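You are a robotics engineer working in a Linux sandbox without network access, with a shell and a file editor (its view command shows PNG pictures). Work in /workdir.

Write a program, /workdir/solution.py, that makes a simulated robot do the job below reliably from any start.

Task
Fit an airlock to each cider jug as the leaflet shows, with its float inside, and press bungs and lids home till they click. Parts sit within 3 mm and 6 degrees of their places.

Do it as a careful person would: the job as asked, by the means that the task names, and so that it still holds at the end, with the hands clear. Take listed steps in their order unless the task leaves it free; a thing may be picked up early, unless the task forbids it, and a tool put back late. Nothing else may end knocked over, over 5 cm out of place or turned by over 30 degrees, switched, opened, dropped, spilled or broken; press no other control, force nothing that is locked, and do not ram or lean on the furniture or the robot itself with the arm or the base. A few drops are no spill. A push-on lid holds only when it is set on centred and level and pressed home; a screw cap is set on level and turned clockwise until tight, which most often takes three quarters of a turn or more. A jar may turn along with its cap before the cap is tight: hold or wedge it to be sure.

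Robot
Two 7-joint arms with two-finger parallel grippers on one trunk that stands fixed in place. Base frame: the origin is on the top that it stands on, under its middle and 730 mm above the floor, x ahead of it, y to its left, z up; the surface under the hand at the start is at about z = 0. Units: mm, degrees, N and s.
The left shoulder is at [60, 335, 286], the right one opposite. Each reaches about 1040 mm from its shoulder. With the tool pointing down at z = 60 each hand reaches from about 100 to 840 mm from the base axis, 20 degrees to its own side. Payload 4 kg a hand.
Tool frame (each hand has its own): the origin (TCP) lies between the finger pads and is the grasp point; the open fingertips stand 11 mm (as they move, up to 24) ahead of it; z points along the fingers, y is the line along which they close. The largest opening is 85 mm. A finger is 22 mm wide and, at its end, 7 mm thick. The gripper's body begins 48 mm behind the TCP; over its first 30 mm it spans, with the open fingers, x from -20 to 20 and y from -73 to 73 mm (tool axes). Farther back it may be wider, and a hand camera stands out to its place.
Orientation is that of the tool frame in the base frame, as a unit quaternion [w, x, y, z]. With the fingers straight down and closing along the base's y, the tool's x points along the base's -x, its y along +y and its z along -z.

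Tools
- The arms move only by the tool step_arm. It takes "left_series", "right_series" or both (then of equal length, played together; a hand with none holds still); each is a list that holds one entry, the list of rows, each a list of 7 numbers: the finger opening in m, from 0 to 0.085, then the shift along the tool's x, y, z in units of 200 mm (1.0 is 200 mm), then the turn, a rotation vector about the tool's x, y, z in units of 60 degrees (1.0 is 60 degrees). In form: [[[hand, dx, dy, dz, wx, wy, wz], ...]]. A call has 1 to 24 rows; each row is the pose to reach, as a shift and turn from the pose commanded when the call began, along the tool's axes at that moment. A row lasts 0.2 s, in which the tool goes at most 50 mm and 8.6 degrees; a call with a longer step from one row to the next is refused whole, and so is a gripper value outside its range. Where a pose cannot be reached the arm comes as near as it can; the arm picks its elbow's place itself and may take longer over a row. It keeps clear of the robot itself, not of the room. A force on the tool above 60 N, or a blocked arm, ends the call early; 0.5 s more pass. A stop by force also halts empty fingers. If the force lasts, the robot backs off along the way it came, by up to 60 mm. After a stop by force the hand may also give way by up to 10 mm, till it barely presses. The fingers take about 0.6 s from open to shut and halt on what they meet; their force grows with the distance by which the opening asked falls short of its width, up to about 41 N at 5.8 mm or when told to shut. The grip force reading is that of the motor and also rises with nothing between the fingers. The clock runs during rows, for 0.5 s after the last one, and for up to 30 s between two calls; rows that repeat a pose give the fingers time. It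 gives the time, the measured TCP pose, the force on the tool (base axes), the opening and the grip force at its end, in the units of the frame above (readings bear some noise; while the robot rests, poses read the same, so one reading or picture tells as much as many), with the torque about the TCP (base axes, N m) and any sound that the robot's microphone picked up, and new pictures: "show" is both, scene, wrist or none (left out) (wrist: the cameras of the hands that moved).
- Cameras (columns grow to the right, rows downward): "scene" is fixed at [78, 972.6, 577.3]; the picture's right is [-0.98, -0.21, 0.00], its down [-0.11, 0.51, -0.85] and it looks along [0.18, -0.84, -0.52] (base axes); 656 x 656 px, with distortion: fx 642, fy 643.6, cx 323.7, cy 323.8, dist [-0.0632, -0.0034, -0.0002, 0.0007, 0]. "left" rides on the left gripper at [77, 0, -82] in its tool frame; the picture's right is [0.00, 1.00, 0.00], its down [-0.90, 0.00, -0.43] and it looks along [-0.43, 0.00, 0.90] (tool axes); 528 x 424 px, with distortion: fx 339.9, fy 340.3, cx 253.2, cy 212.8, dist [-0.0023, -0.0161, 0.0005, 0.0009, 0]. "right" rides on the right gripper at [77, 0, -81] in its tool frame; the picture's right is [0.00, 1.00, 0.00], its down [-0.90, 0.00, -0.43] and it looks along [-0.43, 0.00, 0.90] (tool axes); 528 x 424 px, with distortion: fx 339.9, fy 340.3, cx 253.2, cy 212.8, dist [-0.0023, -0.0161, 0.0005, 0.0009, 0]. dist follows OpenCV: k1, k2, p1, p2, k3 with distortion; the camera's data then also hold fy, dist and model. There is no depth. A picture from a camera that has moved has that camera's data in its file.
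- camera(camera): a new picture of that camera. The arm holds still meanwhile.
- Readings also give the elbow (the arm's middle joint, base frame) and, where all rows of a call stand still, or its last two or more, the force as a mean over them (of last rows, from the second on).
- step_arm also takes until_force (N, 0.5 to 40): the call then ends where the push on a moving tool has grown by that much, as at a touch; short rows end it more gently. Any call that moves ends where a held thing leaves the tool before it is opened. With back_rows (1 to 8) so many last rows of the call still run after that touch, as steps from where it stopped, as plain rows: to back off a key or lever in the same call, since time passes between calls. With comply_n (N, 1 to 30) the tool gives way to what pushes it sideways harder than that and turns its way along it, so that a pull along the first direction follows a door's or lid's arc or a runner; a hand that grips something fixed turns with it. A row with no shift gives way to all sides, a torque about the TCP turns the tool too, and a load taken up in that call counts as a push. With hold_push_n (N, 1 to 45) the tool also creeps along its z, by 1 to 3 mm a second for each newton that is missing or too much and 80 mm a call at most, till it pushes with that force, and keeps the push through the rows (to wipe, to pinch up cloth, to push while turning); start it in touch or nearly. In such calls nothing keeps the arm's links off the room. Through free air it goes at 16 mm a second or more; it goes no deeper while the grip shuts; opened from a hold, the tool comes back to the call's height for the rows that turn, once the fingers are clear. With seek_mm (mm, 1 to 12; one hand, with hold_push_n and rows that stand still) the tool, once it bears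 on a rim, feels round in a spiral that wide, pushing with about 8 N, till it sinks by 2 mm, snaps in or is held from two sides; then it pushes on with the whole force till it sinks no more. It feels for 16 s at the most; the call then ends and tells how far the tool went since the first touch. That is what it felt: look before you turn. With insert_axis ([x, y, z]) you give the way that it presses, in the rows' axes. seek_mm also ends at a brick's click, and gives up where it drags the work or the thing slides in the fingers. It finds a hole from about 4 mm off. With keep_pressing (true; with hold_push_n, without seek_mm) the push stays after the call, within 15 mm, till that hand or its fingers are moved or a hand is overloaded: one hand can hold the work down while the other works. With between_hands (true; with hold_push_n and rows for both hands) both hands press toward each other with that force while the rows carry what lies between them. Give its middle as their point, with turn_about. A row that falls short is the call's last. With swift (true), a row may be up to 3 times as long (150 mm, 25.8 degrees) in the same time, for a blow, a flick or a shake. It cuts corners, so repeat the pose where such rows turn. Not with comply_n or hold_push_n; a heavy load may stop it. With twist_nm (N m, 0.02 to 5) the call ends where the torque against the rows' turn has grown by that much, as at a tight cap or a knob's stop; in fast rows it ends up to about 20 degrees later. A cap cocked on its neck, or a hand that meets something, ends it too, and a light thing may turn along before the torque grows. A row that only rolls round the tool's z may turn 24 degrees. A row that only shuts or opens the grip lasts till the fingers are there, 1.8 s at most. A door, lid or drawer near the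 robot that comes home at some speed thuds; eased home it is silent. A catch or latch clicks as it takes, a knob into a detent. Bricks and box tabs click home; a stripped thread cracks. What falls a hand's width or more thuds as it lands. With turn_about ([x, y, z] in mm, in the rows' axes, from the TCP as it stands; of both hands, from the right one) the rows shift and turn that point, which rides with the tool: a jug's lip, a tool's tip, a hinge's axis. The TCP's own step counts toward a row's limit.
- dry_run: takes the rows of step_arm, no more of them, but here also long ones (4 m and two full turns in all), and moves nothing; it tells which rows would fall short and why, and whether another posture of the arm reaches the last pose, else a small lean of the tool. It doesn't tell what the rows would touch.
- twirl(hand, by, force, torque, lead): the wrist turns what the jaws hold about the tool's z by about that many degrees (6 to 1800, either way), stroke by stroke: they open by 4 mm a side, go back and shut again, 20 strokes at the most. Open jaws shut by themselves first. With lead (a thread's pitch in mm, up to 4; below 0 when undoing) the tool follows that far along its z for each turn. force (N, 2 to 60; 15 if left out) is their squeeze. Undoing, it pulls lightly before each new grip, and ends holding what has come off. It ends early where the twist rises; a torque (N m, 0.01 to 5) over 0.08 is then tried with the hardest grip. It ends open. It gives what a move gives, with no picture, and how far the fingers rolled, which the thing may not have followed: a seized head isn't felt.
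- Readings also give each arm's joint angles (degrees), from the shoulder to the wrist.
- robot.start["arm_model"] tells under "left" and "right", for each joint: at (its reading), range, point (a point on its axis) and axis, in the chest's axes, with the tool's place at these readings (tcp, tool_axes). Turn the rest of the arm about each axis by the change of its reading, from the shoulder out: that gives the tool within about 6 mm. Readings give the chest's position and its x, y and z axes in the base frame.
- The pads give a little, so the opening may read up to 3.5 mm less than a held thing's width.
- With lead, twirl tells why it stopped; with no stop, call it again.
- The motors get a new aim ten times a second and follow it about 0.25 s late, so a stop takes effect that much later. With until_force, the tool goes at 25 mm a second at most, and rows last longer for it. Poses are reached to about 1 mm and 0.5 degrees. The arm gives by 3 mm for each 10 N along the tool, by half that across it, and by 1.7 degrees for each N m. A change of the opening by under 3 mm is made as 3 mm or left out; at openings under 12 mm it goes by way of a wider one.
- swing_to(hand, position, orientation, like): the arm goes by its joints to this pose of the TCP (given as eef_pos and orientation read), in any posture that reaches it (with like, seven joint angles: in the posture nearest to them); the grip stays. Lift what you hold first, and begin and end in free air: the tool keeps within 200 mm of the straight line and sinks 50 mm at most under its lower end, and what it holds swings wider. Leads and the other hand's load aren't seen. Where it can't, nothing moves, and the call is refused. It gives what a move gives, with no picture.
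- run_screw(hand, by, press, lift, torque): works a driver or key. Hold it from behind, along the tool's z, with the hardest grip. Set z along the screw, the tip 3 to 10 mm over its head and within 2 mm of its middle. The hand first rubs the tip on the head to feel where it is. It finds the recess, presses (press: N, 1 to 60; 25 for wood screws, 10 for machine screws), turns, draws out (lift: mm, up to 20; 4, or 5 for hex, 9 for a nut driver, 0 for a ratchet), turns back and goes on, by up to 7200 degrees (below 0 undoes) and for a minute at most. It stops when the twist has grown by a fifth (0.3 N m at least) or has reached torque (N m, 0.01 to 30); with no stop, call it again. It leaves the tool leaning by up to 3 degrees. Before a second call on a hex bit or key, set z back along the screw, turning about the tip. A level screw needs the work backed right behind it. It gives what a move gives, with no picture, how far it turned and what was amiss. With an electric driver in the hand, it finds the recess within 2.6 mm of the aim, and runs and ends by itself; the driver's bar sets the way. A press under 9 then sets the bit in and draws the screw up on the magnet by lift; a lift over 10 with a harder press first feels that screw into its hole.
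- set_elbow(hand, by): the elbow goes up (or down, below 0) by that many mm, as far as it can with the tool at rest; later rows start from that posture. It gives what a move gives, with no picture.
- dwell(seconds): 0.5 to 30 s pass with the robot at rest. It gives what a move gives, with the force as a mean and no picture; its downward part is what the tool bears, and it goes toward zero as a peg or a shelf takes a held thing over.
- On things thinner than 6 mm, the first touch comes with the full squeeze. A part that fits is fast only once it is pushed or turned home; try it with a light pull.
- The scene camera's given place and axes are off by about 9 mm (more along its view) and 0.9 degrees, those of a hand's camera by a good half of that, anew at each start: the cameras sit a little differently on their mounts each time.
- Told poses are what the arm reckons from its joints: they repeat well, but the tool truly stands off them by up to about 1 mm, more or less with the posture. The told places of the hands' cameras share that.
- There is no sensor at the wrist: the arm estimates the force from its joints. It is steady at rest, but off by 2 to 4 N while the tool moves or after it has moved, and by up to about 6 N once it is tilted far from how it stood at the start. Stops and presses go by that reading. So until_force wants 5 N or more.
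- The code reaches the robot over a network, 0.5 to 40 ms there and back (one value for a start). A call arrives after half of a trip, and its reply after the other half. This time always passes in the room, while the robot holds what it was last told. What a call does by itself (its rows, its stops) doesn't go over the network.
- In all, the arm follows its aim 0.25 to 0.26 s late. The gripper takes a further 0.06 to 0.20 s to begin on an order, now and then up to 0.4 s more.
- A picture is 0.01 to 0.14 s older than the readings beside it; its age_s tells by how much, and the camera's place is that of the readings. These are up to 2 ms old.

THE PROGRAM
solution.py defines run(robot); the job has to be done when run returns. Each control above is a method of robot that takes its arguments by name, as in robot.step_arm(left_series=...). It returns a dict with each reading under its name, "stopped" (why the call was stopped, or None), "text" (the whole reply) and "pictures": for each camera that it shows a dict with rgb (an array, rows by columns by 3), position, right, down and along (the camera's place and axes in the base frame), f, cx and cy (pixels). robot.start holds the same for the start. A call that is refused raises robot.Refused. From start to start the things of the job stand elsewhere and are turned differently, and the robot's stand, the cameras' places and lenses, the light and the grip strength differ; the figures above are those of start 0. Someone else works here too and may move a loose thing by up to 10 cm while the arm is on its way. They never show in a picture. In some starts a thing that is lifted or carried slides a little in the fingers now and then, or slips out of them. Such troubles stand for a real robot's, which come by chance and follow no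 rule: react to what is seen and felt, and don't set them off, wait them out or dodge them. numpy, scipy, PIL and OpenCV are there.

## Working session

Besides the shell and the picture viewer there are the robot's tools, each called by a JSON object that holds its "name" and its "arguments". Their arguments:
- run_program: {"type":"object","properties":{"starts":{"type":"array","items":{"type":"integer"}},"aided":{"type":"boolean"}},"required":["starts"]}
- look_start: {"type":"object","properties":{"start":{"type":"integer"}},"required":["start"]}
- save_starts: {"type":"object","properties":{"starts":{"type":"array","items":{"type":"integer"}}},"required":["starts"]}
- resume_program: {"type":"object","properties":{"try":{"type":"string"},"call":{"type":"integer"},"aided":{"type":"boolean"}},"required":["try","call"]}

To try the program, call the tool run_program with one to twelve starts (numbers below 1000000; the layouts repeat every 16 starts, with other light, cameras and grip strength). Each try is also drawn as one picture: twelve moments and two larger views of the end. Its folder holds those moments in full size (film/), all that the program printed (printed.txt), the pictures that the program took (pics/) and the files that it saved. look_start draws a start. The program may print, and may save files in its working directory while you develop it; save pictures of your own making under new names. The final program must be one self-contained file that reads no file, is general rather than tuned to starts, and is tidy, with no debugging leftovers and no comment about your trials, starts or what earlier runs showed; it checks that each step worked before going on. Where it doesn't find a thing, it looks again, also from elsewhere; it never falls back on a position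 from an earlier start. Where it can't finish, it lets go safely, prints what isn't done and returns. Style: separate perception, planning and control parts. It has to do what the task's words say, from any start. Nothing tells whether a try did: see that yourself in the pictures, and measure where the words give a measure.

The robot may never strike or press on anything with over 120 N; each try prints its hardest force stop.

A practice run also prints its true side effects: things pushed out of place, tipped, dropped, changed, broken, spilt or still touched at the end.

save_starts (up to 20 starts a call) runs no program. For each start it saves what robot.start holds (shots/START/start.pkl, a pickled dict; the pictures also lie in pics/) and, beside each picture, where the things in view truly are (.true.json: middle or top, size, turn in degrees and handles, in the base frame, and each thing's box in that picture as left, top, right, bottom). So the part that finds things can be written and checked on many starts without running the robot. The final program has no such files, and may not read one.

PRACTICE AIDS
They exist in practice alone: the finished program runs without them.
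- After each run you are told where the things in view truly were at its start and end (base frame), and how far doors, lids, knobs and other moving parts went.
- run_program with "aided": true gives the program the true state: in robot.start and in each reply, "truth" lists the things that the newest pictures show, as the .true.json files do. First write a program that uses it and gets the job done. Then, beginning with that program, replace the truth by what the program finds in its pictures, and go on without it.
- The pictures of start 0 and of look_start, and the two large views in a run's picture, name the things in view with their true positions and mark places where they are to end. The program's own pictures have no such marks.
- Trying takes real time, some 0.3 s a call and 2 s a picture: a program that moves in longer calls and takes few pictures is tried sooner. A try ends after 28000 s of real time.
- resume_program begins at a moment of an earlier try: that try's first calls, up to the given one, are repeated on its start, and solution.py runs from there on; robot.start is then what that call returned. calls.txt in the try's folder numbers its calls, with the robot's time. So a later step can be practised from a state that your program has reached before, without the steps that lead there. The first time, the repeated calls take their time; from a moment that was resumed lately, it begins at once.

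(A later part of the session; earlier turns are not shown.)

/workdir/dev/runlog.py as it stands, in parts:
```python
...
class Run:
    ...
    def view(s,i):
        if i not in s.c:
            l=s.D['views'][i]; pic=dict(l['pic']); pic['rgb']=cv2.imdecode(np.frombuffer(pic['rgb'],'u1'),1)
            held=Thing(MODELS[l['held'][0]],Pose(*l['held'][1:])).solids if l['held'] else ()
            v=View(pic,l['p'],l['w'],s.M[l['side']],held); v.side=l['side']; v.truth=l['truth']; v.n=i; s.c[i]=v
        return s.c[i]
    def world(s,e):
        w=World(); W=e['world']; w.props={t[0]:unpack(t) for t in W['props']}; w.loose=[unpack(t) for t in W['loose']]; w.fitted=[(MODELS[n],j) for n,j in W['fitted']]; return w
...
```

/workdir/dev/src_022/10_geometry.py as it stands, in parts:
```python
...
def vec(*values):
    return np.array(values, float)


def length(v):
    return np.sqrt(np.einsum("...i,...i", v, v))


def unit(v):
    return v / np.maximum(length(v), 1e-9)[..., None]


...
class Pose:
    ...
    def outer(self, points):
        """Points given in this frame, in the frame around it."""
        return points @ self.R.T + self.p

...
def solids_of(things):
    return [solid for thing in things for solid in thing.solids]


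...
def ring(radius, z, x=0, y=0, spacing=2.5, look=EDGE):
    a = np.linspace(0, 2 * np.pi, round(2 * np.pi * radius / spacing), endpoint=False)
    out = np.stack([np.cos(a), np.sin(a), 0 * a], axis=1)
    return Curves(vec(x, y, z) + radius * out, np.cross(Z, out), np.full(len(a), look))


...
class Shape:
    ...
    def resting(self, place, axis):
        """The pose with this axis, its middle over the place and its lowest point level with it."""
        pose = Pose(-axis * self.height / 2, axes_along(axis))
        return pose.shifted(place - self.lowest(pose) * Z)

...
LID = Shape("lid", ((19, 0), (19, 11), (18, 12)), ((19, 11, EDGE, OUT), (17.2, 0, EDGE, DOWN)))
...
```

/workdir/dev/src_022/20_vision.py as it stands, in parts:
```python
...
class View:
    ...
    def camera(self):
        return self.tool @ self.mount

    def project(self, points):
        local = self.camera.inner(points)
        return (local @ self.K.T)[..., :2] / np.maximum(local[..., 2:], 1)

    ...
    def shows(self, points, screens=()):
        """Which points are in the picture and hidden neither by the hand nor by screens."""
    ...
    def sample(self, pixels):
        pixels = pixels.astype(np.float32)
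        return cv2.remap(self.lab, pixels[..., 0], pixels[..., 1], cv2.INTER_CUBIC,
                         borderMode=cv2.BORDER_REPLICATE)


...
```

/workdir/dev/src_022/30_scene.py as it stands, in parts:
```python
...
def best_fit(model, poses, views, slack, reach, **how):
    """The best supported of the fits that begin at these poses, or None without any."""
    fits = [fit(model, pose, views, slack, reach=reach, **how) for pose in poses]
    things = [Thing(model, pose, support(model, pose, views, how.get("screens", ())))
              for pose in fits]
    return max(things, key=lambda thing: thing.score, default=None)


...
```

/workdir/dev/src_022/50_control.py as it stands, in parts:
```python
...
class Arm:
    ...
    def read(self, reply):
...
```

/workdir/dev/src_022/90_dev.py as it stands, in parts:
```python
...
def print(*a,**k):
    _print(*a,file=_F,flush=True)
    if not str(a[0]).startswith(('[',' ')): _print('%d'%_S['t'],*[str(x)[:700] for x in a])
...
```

View /tmp/a.png

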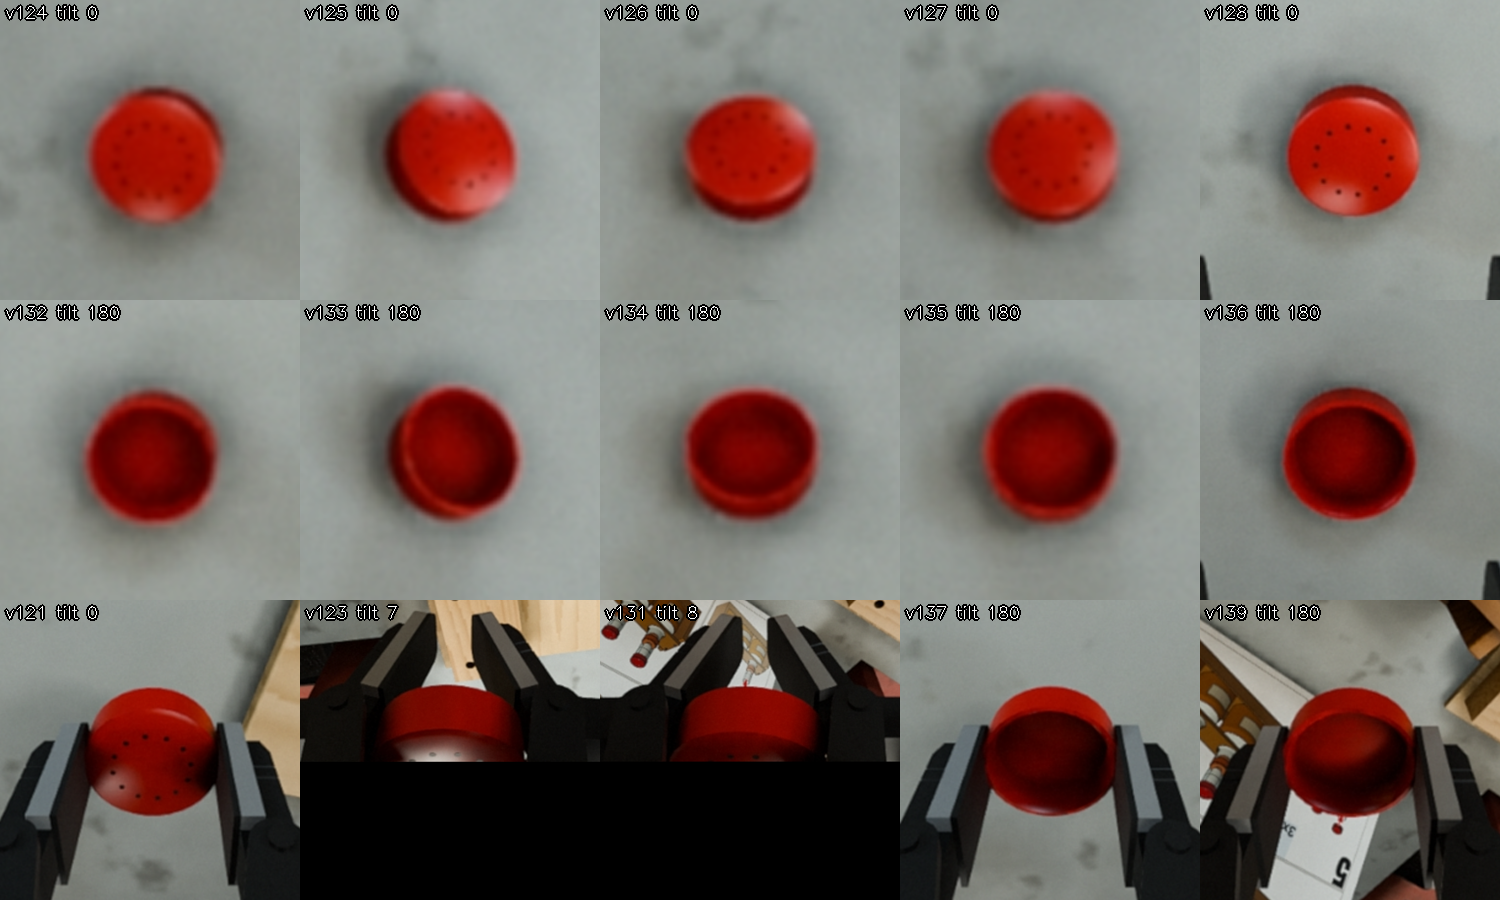

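```bash
cd /workdir && export OMP_NUM_THREADS=1 OPENBLAS_NUM_THREADS=1 && cat > dev/t60.py <<'E'
# radial profiles of lids' upper faces
exec(open('/workdir/dev/runlog.py').read())
rows=[]
for d in sorted(glob.glob('/workdir/runs/'+sys.argv[1])):
    R=Run(d.split('/')[-1]); n=0
    for i,l in enumerate(R.D['views']):
        if l['held'] and l['held'][0]=='lid': continue
        T=[t for t in l['truth'] if t['name']=='airlock lid' and t['centre'][2]<150 and t['tilt'] in (0,180)]
        if not T or (i%3 and not any(t['tilt'] for t in T)): continue
        v=R.view(i); W=R.world(R.events[-1])
        scr=solids_of(W.props.values())
        for t in T:
            c=vec(*t['centre'])+6*Z; s=unit(v.camera.p-c)
            if s[2]<0.5 or not v.shows(c+ring(19,0.5).points,scr).all(): continue
            p=LID.resting(c-12*Z,Z); f=best_fit(LID,[p],[v],(2,2,0,0,0,0),3,pivot=LID.middle); c=f.pose.outer(12*Z)
            if f.score<.4: continue
            prof=[np.median(v.sample(v.project(c+ring(r,0,spacing=r/4).points)[None])[0],0) for r in (4,13,14.5,16,17.8)]
            rows.append([t['tilt'],length(v.camera.p-c),s[2],int(d.split('start')[1]),i,*np.array(prof).T.ravel()])
    R.c.clear()
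A=np.array(rows); np.save('/tmp/lids.npy',A)
for name,o in (('L',5),('a',10)):
  for lab,q in (('14.5/4',A[:,o+2]/A[:,o]),('13/4',A[:,o+1]/A[:,o]),('14.5/17.8',A[:,o+2]/A[:,o+4]),('14.5/max',A[:,o+2]/np.maximum(A[:,o],A[:,o+4]))):
    print(name,lab,'up',np.percentile(q[A[:,0]==0],[0,1,5,50,95]),len(q),'down',q[A[:,0]==180])
E
python dev/t60.py '022_*'
```

```text
L 14.5/4 up [0.69 0.84 0.92 1.02 1.1 ] 201 down [0.7  0.72 0.7  0.6  0.67]
L 13/4 up [0.72 0.83 0.92 1.   1.08] 201 down [0.69 0.68 0.75 0.57 0.55]
L 14.5/17.8 up [0.81 0.82 0.86 0.97 1.06] 201 down [0.64 0.61 0.6  0.55 0.6 ]
L 14.5/max up [0.69 0.81 0.86 0.95 1.03] 201 down [0.64 0.61 0.6  0.55 0.6 ]
a 14.5/4 up [0.88 0.88 0.9  0.96 1.02] 201 down [0.82 0.83 0.83 0.78 0.81]
a 13/4 up [0.9  0.91 0.91 0.96 1.  ] 201 down [0.82 0.82 0.86 0.76 0.75]
a 14.5/17.8 up [1.02 1.03 1.06 1.22 1.39] 201 down [0.98 0.99 0.97 0.99 0.79]
a 14.5/max up [0.88 0.88 0.9  0.96 1.02] 201 down [0.82 0.83 0.83 0.78 0.79]
```

```bash
cd /workdir && wc -l dev/src/*.py && cat dev/src/00_head.py dev/src/10_geometry.py
```

```text
    17 dev/src/00_head.py
   391 dev/src/10_geometry.py
   321 dev/src/20_vision.py
   214 dev/src/30_scene.py
   167 dev/src/35_world.py
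   646 dev/src/40_planning.py
   442 dev/src/50_control.py
   116 dev/src/60_task.py
    97 dev/src/90_dev.py
  2411 total
"""Fit an airlock to each of three cider jugs: bungs, then bodies, then floats, then lids.

The file has five parts: geometry, perception, planning, control and the task itself.
Lengths are in mm, angles in degrees and forces in N, in the robot's base frame.
"""
from contextlib import suppress
from copy import copy
from dataclasses import dataclass, field, replace
from functools import cache
from itertools import permutations, product

import cv2
import numpy as np
from scipy.ndimage import maximum_filter
from scipy.optimize import least_squares
from scipy.spatial.transform import Rotation

# ======================================================================================
# Geometry: poses, solids and the shapes of the things and of the hand
# ======================================================================================

X, Y, Z = np.eye(3)
ZERO = np.zeros(3)


def vec(*values):
    return np.array(values, float)


def length(v):
    return np.sqrt(np.einsum("...i,...i", v, v))


def unit(v):
    return v / np.maximum(length(v), 1e-9)[..., None]


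def angle_between(a, b):
    return float(np.degrees(np.arccos(np.clip(unit(a) @ unit(b), -1, 1))))


def rotation(rotvec):
    return Rotation.from_rotvec(rotvec, degrees=True).as_matrix()


def rotvec_of(matrix):
    return Rotation.from_matrix(matrix).as_rotvec(degrees=True)


def heading(degrees):
    """The level unit vector at this angle from the base's x."""
    return vec(np.cos(np.radians(degrees)), np.sin(np.radians(degrees)), 0)


def leaning(tilt, yaw):
    return np.cos(np.radians(tilt)) * Z + np.sin(np.radians(tilt)) * heading(yaw)


def axes_along(z, x_hint=None):
    """Axes (as columns) with this z, and x as near to the hint as it can be."""
    z = unit(z)
    if x_hint is None:
        x_hint = X if abs(z[0]) < 0.9 else Y
    x = unit(x_hint - z * (x_hint @ z))
    return np.stack([x, np.cross(z, x), z], axis=1)


def turn_onto(a, b):
    """The least rotation that takes direction a to direction b."""
    return rotation(unit(np.cross(a, b)) * angle_between(a, b))


@dataclass(frozen=True, eq=False)
class Pose:
    p: np.ndarray
    R: np.ndarray = field(default_factory=lambda: np.eye(3))

    def __matmul__(self, other):
        return Pose(self.p + self.R @ other.p, self.R @ other.R)

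    @property
    def z(self):
        return self.R[:, 2]

    def inverse(self):
        return Pose(-self.R.T @ self.p, self.R.T)

    def outer(self, points):
        """Points given in this frame, in the frame around it."""
        return points @ self.R.T + self.p

    def inner(self, points):
        """Points given in the frame around this one, in this frame."""
        return (points - self.p) @ self.R

    def shifted(self, shift):
        return Pose(self.p + shift, self.R)

    def turned(self, matrix, about):
        return Pose(about + matrix @ (self.p - about), matrix @ self.R)


def solid_distance(local, half, rounded):
    """How far points are from a box or a cylinder about the origin; below 0 inside it."""
    x, y, z = (np.abs(local[..., i]) - half[..., i] for i in range(3))
    x = np.where(rounded, length(local[..., :2]) - half[..., 0], x)
    y = np.where(rounded, -np.inf, y)
    outside = np.sqrt(sum(np.maximum(gap, 0) ** 2 for gap in (x, y, z)))
    return outside + np.minimum(np.maximum(np.maximum(x, y), z), 0)


@dataclass(frozen=True, eq=False)
class Solid:
    """A box with these half sizes, or with round=True the cylinder about z within it."""
    pose: Pose
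    half: np.ndarray
    round: bool = False

    def distance(self, points):
        return solid_distance(self.pose.inner(points), self.half, self.round)

    def entry(self, eye, rays):
        """How far each ray from the eye goes till it meets the solid (inf if it misses)."""
        normals, half = np.eye(3), self.half
        if self.round:
            normals = np.array([heading(a) for a in (0, 45, 90, 135)] + [Z])
            half = half[[0, 0, 0, 0, 2]]
        start = normals @ self.pose.inner(eye)
        slope = rays @ self.pose.R @ normals.T + 1e-12
        a, b = (-half - start) / slope, (half - start) / slope
        near, far = np.minimum(a, b).max(axis=-1), np.maximum(a, b).min(axis=-1)
        return np.where((near < far) & (far > 0), near, np.inf)

    def grown(self, margin):
        return replace(self, half=self.half + margin)

    def placed(self, pose):
        return replace(self, pose=pose @ self.pose)

    def skin(self, spacing):
        """Points all over the surface, about this far apart."""
        steps = [np.linspace(-1, 1, int(np.ceil(2 * h / spacing)) + 1) for h in self.half]
        grid = np.stack(np.meshgrid(*steps), axis=-1).reshape(-1, 3)
        grid = grid[np.abs(grid).max(axis=1) == 1]
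        if self.round:
            grid[:, :2] = unit(grid[:, :2]) * np.abs(grid[:, :2]).max(axis=1, keepdims=True)
        return self.pose.outer(grid * self.half)


def box(x, y, z):
    """The box that spans these three ranges."""
    spans = np.array([x, y, z], float)
    return Solid(Pose(spans.mean(axis=1)), np.ptp(spans, axis=1) / 2)


def cylinder(radius, z, x=0, y=0):
    return replace(box((x - radius, x + radius), (y - radius, y + radius), z), round=True)


def solids_of(things):
    return [solid for thing in things for solid in thing.solids]


def clearance(points, solids):
    """How far each point is from the nearest solid; below 0 inside one."""
    gaps = np.full(np.shape(points)[:-1], np.inf)
    for solid in solids:
        gaps = np.minimum(gaps, solid.distance(points))
    return gaps


def floor_height(place, solids):
    """The height of what a thing let down over this place would land on."""
    above = vec(*place[:2], 1000)
    return max([0.0] + [1000 - float(solid.entry(above, -Z)) for solid in solids])


EDGE, DARK_LINE, ANY_LINE = range(3)


@dataclass(frozen=True, eq=False)
class Curves:
    """Points on the curves that a thing shows in a picture, their directions and their look."""
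    points: np.ndarray
    tangents: np.ndarray
    look: np.ndarray

    def __getitem__(self, index):
        return Curves(self.points[index], self.tangents[index], self.look[index])

    def seen_from(self, eye):
        return self


def joined(*curves):
    return Curves(*(np.concatenate([getattr(c, name) for c in curves])
                    for name in ("points", "tangents", "look")))


def line(a, b, spacing=2.5):
    a, b = vec(*a), vec(*b)
    n = max(1, round(length(b - a) / spacing))
    points = a + np.outer((np.arange(n) + 0.5) / n, b - a)
    return Curves(points, np.tile(unit(b - a), (n, 1)), np.full(n, EDGE))


def ring(radius, z, x=0, y=0, spacing=2.5, look=EDGE):
    a = np.linspace(0, 2 * np.pi, round(2 * np.pi * radius / spacing), endpoint=False)
    out = np.stack([np.cos(a), np.sin(a), 0 * a], axis=1)
    return Curves(vec(x, y, z) + radius * out, np.cross(Z, out), np.full(len(a), look))


def rectangle(x, y, z, spacing=6):
    corners = [(x[0], y[0], z), (x[1], y[0], z), (x[1], y[1], z), (x[0], y[1], z)]
    return joined(*(line(corners[i - 1], corners[i], spacing) for i in range(4)))


@dataclass(frozen=True, eq=False)
class Shape:
    """A turned part. Its frame has the origin at its foot and z towards its top."""
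    name: str
    profile: tuple      # corners of the outline, (radius, height), from the foot up
    marks: tuple = ()   # further rings: (radius, height, look, outward and upward facing)

    @property
    def height(self):
        return self.profile[-1][1]

    @property
    def radius(self):
        return max(r for r, _ in self.profile)

    @property
    def middle(self):
        return vec(0, 0, self.height / 2)

    @property
    def solids(self):
        """One cylinder for the wide top, and one for the narrow foot if there is one."""
        shoulder = min(h for r, h in self.profile if r == self.radius)
        top = cylinder(self.radius, (shoulder, self.height))
        if shoulder == 0:
            return (top,)
        return top, cylinder(max(r for r, h in self.profile if h < shoulder), (0, shoulder))

    def resting(self, place, axis):
        """The pose with this axis, its middle over the place and its lowest point level with it."""
        pose = Pose(-axis * self.height / 2, axes_along(axis))
        return pose.shifted(place - self.lowest(pose) * Z)

    def lowest(self, pose):
        return pose.p[2] + min(h * pose.z[2] - r * length(pose.z[:2]) for r, h in self.profile)

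    def seen_from(self, eye):
        """The outline, creases and marks that an eye at this place sees."""
        corners = np.array([(0, 0), *self.profile, (0, self.height)], float)
        sides = np.diff(corners, axis=0)
        normals = unit(sides[:, ::-1] * vec(1, -1))

        def facing(points, normal, least=0.05):
            outward = normal[0] * unit(points * vec(1, 1, 0)) + normal[1] * Z
            return np.sum(outward * unit(eye - points), axis=1) > least

        curves = []
        for (r, h), below, above in zip(corners[1:], normals, normals[1:]):
            if below[0] * above[1] > below[1] * above[0]:
                edge = ring(r, h)
                a, b = facing(edge.points, below), facing(edge.points, above)
                curves.append(edge[(a != b) | (a & (below @ above < 0.3))])
        for (r0, h0), (r1, h1), (out, up) in zip(corners, corners[1:], normals):
            grazing = (r0 + up / max(out, 1e-6) * (h0 - eye[2])) / max(length(eye[:2]), 1e-6)
            if abs(grazing) < 0.95:
                for a in np.arctan2(eye[1], eye[0]) + vec(1, -1) * np.arccos(grazing):
                    way = heading(np.degrees(a))
                    curves.append(line(r0 * way + h0 * Z, r1 * way + h1 * Z))
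        curves = joined(*curves)
        sight = curves.points[:, None] + (unit(eye - curves.points)[:, None]
                                          * vec(2, 4, 7, 11, 16, 23, 32, 45)[:, None])
        outline = np.interp(sight[..., 2], corners[1:-1, 1], corners[1:-1, 0], left=0, right=0)
        curves = [curves[~np.any(length(sight[..., :2]) < outline - 0.7, axis=1)]]
        for r, h, look, normal in self.marks:
            mark = ring(r, h, look=look)
            curves.append(mark[facing(mark.points, normal, 0.25)])
        return joined(*curves)


UP, DOWN, OUT = (0, 1), (0, -1), (1, 0)
BUNG = Shape("bung", ((12, 0), (14.2, 4), (14.2, 14), (19.3, 14), (19.3, 26), (18.3, 27)),
             ((4.75, 25, EDGE, UP), (6.4, 27, EDGE, UP), (18.3, 27, EDGE, UP),
              (19.3, 26, EDGE, OUT), (4.75, 0, EDGE, DOWN)))
BODY = Shape("body", ((3.2, 0), (4.5, 5), (4.5, 32.7), (16.5, 32.7), (16.5, 89), (16.25, 90)),
             ((15.6, 90, ANY_LINE, UP), (16.5, 60, DARK_LINE, OUT)))
FLOAT = Shape("float", ((10.5, 0), (10.5, 34.6), (9.5, 36)),
              ((9.5, 36, EDGE, UP), (9.3, 0, EDGE, DOWN)))
LID = Shape("lid", ((19, 0), (19, 11), (18, 12)), ((19, 11, EDGE, OUT), (17.2, 0, EDGE, DOWN)))
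TUBE = joined(ring(4.5, 74.5, spacing=1), ring(2.7, 74.5, spacing=1))     # in the body's cup
RESTING_TILTS = {BUNG: (0, 63, 180), BODY: (90, 180), FLOAT: (0, 90, 180), LID: (0, 180)}


@dataclass(frozen=True, eq=False)
class Squeezed:
    """A shape as it looks when it is scaled along its axes, like rubber in a grip."""
    shape: Shape
    scale: np.ndarray

    def seen_from(self, eye):
        curves = self.shape.seen_from(eye / self.scale)
        return Curves(curves.points * self.scale, unit(curves.tangents * self.scale), curves.look)


@dataclass(frozen=True, eq=False)
class Prop:
    """A thing that stands on the table: the curves that it shows and the room it takes."""
    name: str
    curves: Curves
    solids: tuple

    def seen_from(self, eye):
        return self.curves


@dataclass(eq=False)
class Thing:
    """A shape or a prop at a place."""
    model: object
    pose: Pose
    score: float = 0.0          # how well the pictures bear it out
    inspected: bool = False     # whether it was seen from close by and from several sides

    @property
    def solids(self):
        return [solid.placed(self.pose) for solid in self.model.solids]

    @property
    def middle(self):
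        return self.pose.outer(self.model.middle)


JUGS = (-100, 0, 100)       # along the carrier
PLANK_Z, NECK_Z = 124.5, 152.0
BOARD_Z, RACK_Z, RACKED_BODY_Z, BENCH_Z = 9.0, 45.0, 13.0, 110.0
LEAFLET_SLOPE = 60.0

CARRIER = Prop("carrier", joined(rectangle((-162, 162), (-30, 30), PLANK_Z),
                                 *(ring(24.25, PLANK_Z, x, spacing=4) for x in JUGS)),
               (box((-162, 162), (-52, 52), (0, 47)), box((-162, 162), (-30, 30), (0, PLANK_Z)),
                *(box((x - 6, x + 6), (-52, 52), (0, 118)) for x in (-156, 156)),
                *(cylinder(47, (0, 112), x) for x in JUGS),
                *(cylinder(21, (0, NECK_Z), x) for x in JUGS)))
BOARD = Prop("board", rectangle((-85, 85), (-105, 105), BOARD_Z),
             (box((-85, 85), (-105, 105), (0, BOARD_Z)),))
RACK = Prop("rack", joined(rectangle((-75, 75), (-3, 88), RACK_Z), BOARD.curves,
                           *(ring(5.5, RACK_Z, *hole) for hole in ((-50, 65), (0, 20), (50, 65)))),
            (*BOARD.solids, box((-75, 75), (-3, 88), (0, RACK_Z))))
BENCH = Prop("bench", joined(line((0, 0, BENCH_Z), (200, 0, BENCH_Z), 5),
                             line((0, 0, BENCH_Z), (0, 250, BENCH_Z), 5)),
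             (box((0, 800), (0, 800), (0, BENCH_Z)), box((30, 800), (150, 800), (0, 240))))
LEAFLET = Prop("leaflet", rectangle((-210, 210), (4, 304), 0),
               (box((-210, 210), (0, 306), (-170, 0)),))

# The robot's own stand, and the table with what lines its far edge.

SIDES = {"left": 1, "right": -1}
OTHER = {"left": "right", "right": "left"}


def shoulder(side):
    return vec(60, 330 * SIDES[side], 285.8)


TABLE = box((-500, 1500), (-1500, 1500), (-100, 0))
FIXTURES = (box((790, 1500), (-1500, 1500), (0, 450)),
            box((-90, 60), (-45, 45), (0, 170)),
            box((-400, 10), (-35, 35), (0, 900)),
            *(cylinder(50, (0, 330), *shoulder(side)[:2]) for side in SIDES))

# The hand, in its tool frame.

PAD_HALF_WIDTH = 11.0
WIDE_OPEN = 85.0
CAMERA_MOUNT = Pose(vec(76.85, 0, -81.4), rotation(-25.48 * Y) @ rotation(90 * Z))


def fingertip(opening):
    """How far the fingertips stand ahead of the TCP: the fingers swing on an arc."""
    return np.sqrt(57.15 ** 2 - (opening / 2 - 4.9) ** 2) - 32.5


def finger_solids(opening):
    h, tip = opening / 2, fingertip(opening)
    solids = []
    for s in (1, -1):
        solids += [box((-11, 11), (s * h, s * (h + 7.5)), (tip - 38, tip)),
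                   box((-9, 9), (s * (h + 7), s * (h + 13)), (tip - 40, tip - 6)),
                   box((-19.5, 19.5), (s * (h + 1), s * (h + 32)), (tip - 62, tip - 39))]
    return solids


def hand_solids(opening):
    span = max(opening / 2 + 32, 70)
    return finger_solids(opening) + [
        box((-20, 20), (-span, span), (-100, -48)),
        cylinder(41, (-200, -100)),
        box((35, 104), (-23, 23), (-128, -82)),
        box((35, 87), (-46, 46), (-180, -133)),
        box((-58, -33), (-19, 19), (-126, -86))]
```

```bash
cd /workdir && cat dev/src/20_vision.py
```

```text
# ======================================================================================
# Perception: pictures, the camera's true mount, and fitting shapes to edges
# ======================================================================================

class View:
    """A picture of a hand camera, undistorted, with the tool's pose when it was taken."""

    def __init__(self, picture, tcp, opening, mount, held=()):
        self.K = np.array([[picture["f"], 0, picture["cx"]],
                           [0, picture.get("fy", picture["f"]), picture["cy"]], [0, 0, 1]])
        rgb = np.asarray(picture["rgb"])
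        self.size = rgb.shape[1::-1]
        maps = cv2.initUndistortRectifyMap(self.K, vec(*picture.get("dist", [0] * 5)), None,
                                           self.K, self.size, cv2.CV_32FC1)
        self.rgb = cv2.remap(rgb, *maps, cv2.INTER_LANCZOS4, borderMode=cv2.BORDER_REPLICATE)
        smooth = cv2.GaussianBlur(self.rgb.astype(np.float32) / 255, (0, 0), 0.6)
        self.lab = cv2.cvtColor(smooth, cv2.COLOR_RGB2Lab)
        axes = np.stack([picture["right"], picture["down"], picture["along"]], axis=1)
        self.tool = Pose(tcp, Rotation.from_matrix(axes).as_matrix() @ CAMERA_MOUNT.R.T)
        self.opening, self.mount = opening, mount
        self.hand = [solid.grown(1.5).placed(self.tool)
                     for solid in (*finger_solids(opening), *held)]

    def from_the_hand(self):
        """This view in the tool's own frame, where what the hand holds stands still."""
        view = copy(self)
        view.tool = Pose(ZERO)
        view.hand = [solid.grown(1.5) for solid in finger_solids(self.opening)]
        return view

    @property
    def camera(self):
        return self.tool @ self.mount

    def project(self, points):
        local = self.camera.inner(points)
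        return (local @ self.K.T)[..., :2] / np.maximum(local[..., 2:], 1)

    def bearings(self, pixels):
        """The rays through these pixels, in the camera's frame."""
        return unit(np.insert(pixels, 2, 1, axis=-1) @ np.linalg.inv(self.K).T)

    def shows(self, points, screens=()):
        """Which points are in the picture and hidden neither by the hand nor by screens."""
        pixels, eye = self.project(points), self.camera.p
        seen = np.all((pixels > 4) & (pixels < vec(*self.size) - 5), axis=-1)
        rays, distance = unit(points - eye), length(points - eye)
        for solid in (*self.hand, *screens):
            seen &= solid.entry(eye, rays) > distance
        return seen

    def sample(self, pixels):
        pixels = pixels.astype(np.float32)
        return cv2.remap(self.lab, pixels[..., 0], pixels[..., 1], cv2.INTER_CUBIC,
                         borderMode=cv2.BORDER_REPLICATE)


CLEAR_CONTRAST = 1.0    # in Lab units: for each px across an edge, or of a line to its flanks
LINE_WIDTH = 1.3


def trace(view, points, tangents, look, reach):
    """Look across the curve at each point for the nearest clear edge, within about reach px.

    Gives the curve's normals in the picture, the edges' offsets along them, and from
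    0 to 1 how clear the edges are.
    """
    pixels = view.project(points)
    along = unit(view.project(points + 0.5 * tangents) - pixels)
    normals = along[:, ::-1] * vec(-1, 1)
    scale = view.K[0, 0] / np.median(length(points - view.camera.p))
    flank = int(np.clip(round(2 * (0.5 * LINE_WIDTH * scale + 1.2)), 3, 7))
    count = int(np.ceil(5 * reach)) + flank + 1
    offsets = 0.5 * np.arange(-count, count + 1)
    across = pixels[:, None] + normals[:, None] * offsets[:, None]
    profile = np.mean([view.sample(across + s * along[:, None])
                       for s in np.linspace(-1, 1, 5) * np.clip(1.2 * scale, 1.5, 4)], axis=0)

    def shifted(by):
        return profile[:, flank + by:profile.shape[1] - flank + by]

    def ridge(sign):
        rises = [sign * (shifted(0) - shifted(by))[..., 0] for by in (flank, -flank)]
        return np.maximum(0.7 * np.minimum(*rises) + 0.15 * sum(rises), 0)

    responses = np.array([length(shifted(2) - shifted(-2)) / 2, ridge(-1),
                          np.maximum(ridge(1), ridge(-1))])
    response = responses[look, np.arange(len(look))] / CLEAR_CONTRAST
    before, at, after = response[:, :-2], response[:, 1:-1], response[:, 2:]
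    place = offsets[flank + 1:-flank - 1] + 0.25 * (after - before) / np.maximum(
        2 * at - before - after, 1e-6)
    clear = np.where((at >= before) & (at > after), at ** 2 / (at ** 2 + 1), 0)
    merit = clear * at ** 0.25 * np.exp(-0.5 * (np.clip(place, -99, 99) / reach) ** 2)
    best = np.arange(len(points)), merit.argmax(axis=1)
    return normals, np.where(clear[best] > 0, place[best], 0), clear[best]


def visible_curves(model, pose, view, screens=()):
    curves = model.seen_from(pose.inner(view.camera.p))
    curves = Curves(pose.outer(curves.points), curves.tangents @ pose.R.T, curves.look)
    return curves[view.shows(curves.points, screens)]


def fit(model, pose, views, slack, axes=np.eye(3), pivot=(0, 0, 0), reach=3.0, screens=()):
    """Move a model from this pose till its curves lie on the edges in the views.

    slack tells how far off the pose may be: three shifts along these axes, and three
    turns about them, round the pivot (a point of the model).
    """
    freedom = np.kron(np.eye(2), axes) * np.asarray(slack, float)
    moved = np.zeros(6)
    for width in (*np.geomspace(reach, 0.8, 2 + int(np.ceil(2 * np.log2(reach / 0.8)))), 0.8):
        centre = pose.outer(vec(*pivot))
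        normal_matrix, pull = np.eye(6), -moved
        for view in views:
            curves = visible_curves(model, pose, view, screens)
            if len(curves.look) < 5:
                continue
            normals, offsets, clear = trace(view, curves.points, curves.tangents, curves.look,
                                            width)
            pixels = view.project(curves.points)
            gain = np.stack([np.sum((view.project(curves.points + 0.1 * e) - pixels) * normals,
                                    axis=1) / 0.1 for e in (X, Y, Z)], axis=1)
            lever = np.radians(np.cross(curves.points - centre, gain))
            jacobian = np.hstack([gain, lever]) @ freedom
            weights = clear / (1 + (offsets / width) ** 2) ** 2 / max(width, 1.2) ** 2
            normal_matrix += jacobian.T @ (jacobian * weights[:, None])
            pull = pull + jacobian.T @ (weights * offsets)
        step = np.linalg.solve(normal_matrix, pull)
        moved += step
        shift, turn = np.split(freedom @ step, 2)
        pose = pose.turned(rotation(turn), centre).shifted(shift)
    return pose


def support(model, pose, views, screens=()):
    """The share of the model's visible curves that the views show where they should be."""
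    found = [np.zeros(15)]
    for view in views:
        curves = visible_curves(model, pose, view, screens)
        if len(curves.look) >= 5:
            _, offsets, clear = trace(view, curves.points, curves.tangents, curves.look, 1.0)
            found.append(clear * np.exp(-0.5 * (offsets / 0.8) ** 2))
    return float(np.concatenate(found).mean())


def matched_bearings(views):
    """Features that two views share: the views' numbers and the rays in their cameras."""
    sift = cv2.SIFT_create(contrastThreshold=0.015, enable_precise_upscale=True)
    features = []
    for view in views:
        keys, descriptors = sift.detectAndCompute(
            cv2.cvtColor(view.rgb, cv2.COLOR_RGB2GRAY), None)
        bearings = view.bearings(np.array([k.pt for k in keys]))
        free = view.shows(view.camera.outer(400 * bearings))
        features.append((bearings[free], descriptors[free]))
    matches = []
    for i, (rays_i, descriptors_i) in enumerate(features):
        for j, (rays_j, descriptors_j) in enumerate(features[:i]):
            pairs = cv2.BFMatcher().knnMatch(descriptors_i, descriptors_j, k=2)
            matches += [(i, j, rays_i[m.queryIdx], rays_j[m.trainIdx])
                        for m, second in pairs if m.distance < 0.75 * second.distance]
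    return [np.array(column) for column in zip(*matches)]


def pad_edges(opening):
    """The edges of the pads that stand against the background in the hand's own picture."""
    tip = fingertip(opening)
    return joined(*(edge for y in (opening / 2, -opening / 2) for edge in (
        line((-PAD_HALF_WIDTH, y, tip - 33), (-PAD_HALF_WIDTH, y, tip - 5), 1),
        line((-6, y, tip), (6, y, tip), 0.5))))


def calibrate(views):
    """The camera's true mount on the hand, from views taken with the same opening.

    Rays to the features that two views share must meet, which fixes how the camera is
    turned; the pads, which every picture shows, fix where it sits.
    """
    first, second, rays_a, rays_b = matched_bearings(views)
    places = np.array([v.tool.p for v in views])
    turns = np.array([v.tool.R for v in views])
    focal = views[0].K[0, 0]

    def mount_at(x):
        return CAMERA_MOUNT @ Pose(x[:3], rotation(x[3:]))

    def misses(x):
        mount = mount_at(x)
        eyes = places + turns @ mount.p
        a = np.einsum("nij,nj->ni", turns[first], rays_a @ mount.R.T)
        b = np.einsum("nij,nj->ni", turns[second], rays_b @ mount.R.T)
        base = eyes[second] - eyes[first]
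        normal_a, normal_b = np.cross(base, b), np.cross(base, a)
        return focal * np.sum(a * normal_a, 1) / np.hypot(length(normal_a), length(normal_b))

    def solve(x, scale, extra):
        slack = vec(5, 5, 5, 0.5, 0.5, 0.5)
        return least_squares(lambda x: np.r_[misses(x), extra(x), scale * x / slack], x,
                             loss="cauchy", f_scale=scale).x

    x = np.zeros(6)
    for scale in (5, 2, 0.7):
        x = solve(x, scale, lambda x: [])

    pads = views[0].from_the_hand()
    pads.lab = np.median([v.lab for v in views], axis=0)
    edges = pad_edges(np.mean([v.opening for v in views]))
    for reach in (6, 3, 1):
        pads.mount = mount_at(x)
        normals, offsets, clear = trace(pads, edges.points, edges.tangents, edges.look, reach)
        found = pads.project(edges.points) + normals * offsets[:, None]

        def pad_misses(x):
            pads.mount = mount_at(x)
            miss = np.sum((pads.project(edges.points) - found) * normals, axis=1)
            return np.tile(miss * clear, 12)

        x = solve(x, max(0.5, reach / 2), pad_misses)
    return mount_at(x)


def textured_points(views):
    """The places of the features that two views share."""
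    first, second, a, b = matched_bearings(views)
    eyes = np.array([v.camera.p for v in views])
    turns = np.array([v.camera.R for v in views])
    a, b = np.einsum("nij,nj->ni", turns[first], a), np.einsum("nij,nj->ni", turns[second], b)
    normal, base = np.cross(a, b), eyes[second] - eyes[first]
    depth = np.sum(np.cross(base, b) * normal, axis=1) / np.maximum(length(normal) ** 2, 1e-9)
    meet = (length(normal) > 0.15) & (np.abs(np.sum(base * unit(normal), axis=1)) < 2)
    return (eyes[first] + a * depth[:, None])[meet & (depth > 50)]


class Plan:
    """Views laid onto parallel planes and averaged: only what lies in a plane stays sharp."""

    STEP = 1.5

    def __init__(self, views, x, y, frame=Pose(ZERO)):
        self.views, self.frame = views, frame @ Pose(vec(x[0], y[0], 0))
        self.size = int((x[1] - x[0]) / self.STEP), int((y[1] - y[0]) / self.STEP)
        self.masks = [self.usable(view) for view in views]
        self.layers = {}

    def usable(self, view):
        """Where a view sees the planes steeply enough, and not its own fingers."""
        columns, rows = np.meshgrid(*(np.arange(1.5, n, 4) for n in view.size))
        rays = view.bearings(np.stack([columns, rows], axis=-1)) @ view.camera.R.T
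        good = view.shows(view.camera.p + 400 * rays) & (rays @ self.frame.z < -0.55)
        return cv2.resize(cv2.erode(good.astype(np.float32), np.ones((3, 3))), view.size)

    def average(self, z, measure):
        """The mean over the views of a measure of their colours, in the plane at height z."""
        total = np.zeros(self.size[::-1], np.complex64)
        weight = np.full(self.size[::-1], 0.5, np.float32)
        for view, mask in zip(self.views, self.masks):
            plane = view.camera.inverse() @ self.frame @ Pose(z * Z)
            warp = view.K @ np.column_stack([plane.R[:, :2] * self.STEP, plane.p])
            flags = cv2.INTER_LINEAR | cv2.WARP_INVERSE_MAP
            seen = cv2.warpPerspective(mask, warp, self.size, flags=flags)
            seen *= (warp[2, 0] * np.arange(self.size[0]) + warp[2, 2]
                     + warp[2, 1] * np.arange(self.size[1])[:, None]) > 0
            left, top, width, height = cv2.boundingRect((seen > 0).astype(np.uint8))
            if min(width, height) > 8:
                area = np.s_[top:top + height, left:left + width]
                warp = warp @ np.array([[1, 0, left], [0, 1, top], [0, 0, 1]])
                lab = cv2.warpPerspective(view.lab, warp, (width, height), flags=flags)
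                total[area] += measure(lab) * seen[area]
                weight += seen
        return total / weight

    @staticmethod
    def edge_directions(lab):
        """Edges as complex numbers: twice their direction, and up to 1 by their clearness."""
        gradient = (cv2.Sobel(lab, -1, 1, 0, scale=1 / 8)
                    + 1j * cv2.Sobel(lab, -1, 0, 1, scale=1 / 8))
        squares = gradient ** 2
        doubled = squares[..., 0] + squares[..., 1] + squares[..., 2]
        return doubled / (np.abs(doubled) + 2.0)

    def layer(self, z):
        if z not in self.layers:
            self.layers[z] = self.average(z, self.edge_directions)
        return self.layers[z]

    def peaks(self, scores, count, apart, shrink=1):
        """The best separate places of a score map: (row, column, position)."""
        size = max(3, int(apart / self.STEP / shrink))
        rows, columns = np.nonzero((scores == maximum_filter(scores, size)) & (scores > 0))
        best = np.argsort(-scores[rows, columns])[:count]
        return [(r, c, (vec(c, r, 0) * shrink + (shrink - 1) / 2 * vec(1, 1, 0)) * self.STEP)
                for r, c in zip(rows[best], columns[best])]

    def search(self, curves, z, yaws, count, shrink=1):
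        """The poses in the plane at height z at which flat curves match the edges best."""
        step = self.STEP * shrink
        layer = [cv2.resize(part, None, fx=1 / shrink, fy=1 / shrink, interpolation=cv2.INTER_AREA)
                 for part in (self.layer(z).real.copy(), self.layer(z).imag.copy())]
        half = int(length(curves.points[:, :2]).max() / step) + 2
        scores = []
        for yaw in yaws:
            points, tangents = (v @ rotation(yaw * Z).T for v in (curves.points, curves.tangents))
            kernel = np.zeros((2 * half + 1,) * 2, np.complex64)
            cells = np.round(points[:, 1::-1].T / step).astype(int) + half
            np.add.at(kernel, tuple(cells), -(tangents[:, 0] + 1j * tangents[:, 1]) ** 2)
            scores.append(sum(cv2.filter2D(part, -1, weights / len(points),
                                           borderType=cv2.BORDER_CONSTANT)
                              for part, weights in zip(layer, (kernel.real, kernel.imag))))
        best = np.argmax(scores, axis=0)
        return [self.frame @ Pose(place, rotation(yaws[best[r, c]] * Z))
                for r, c, place in self.peaks(np.max(scores, axis=0), count, 20, shrink)]

    def blobs(self, has_colour, z, radius):
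        """The places at height z where patches of a colour lie."""
        share = self.average(z, has_colour).real.copy()
        share = cv2.GaussianBlur(share, (0, 0), 0.5 * radius / self.STEP)
        return [self.frame.outer(place)
                for _, _, place in self.peaks(share - 0.3, 60, 1.5 * radius)]
```

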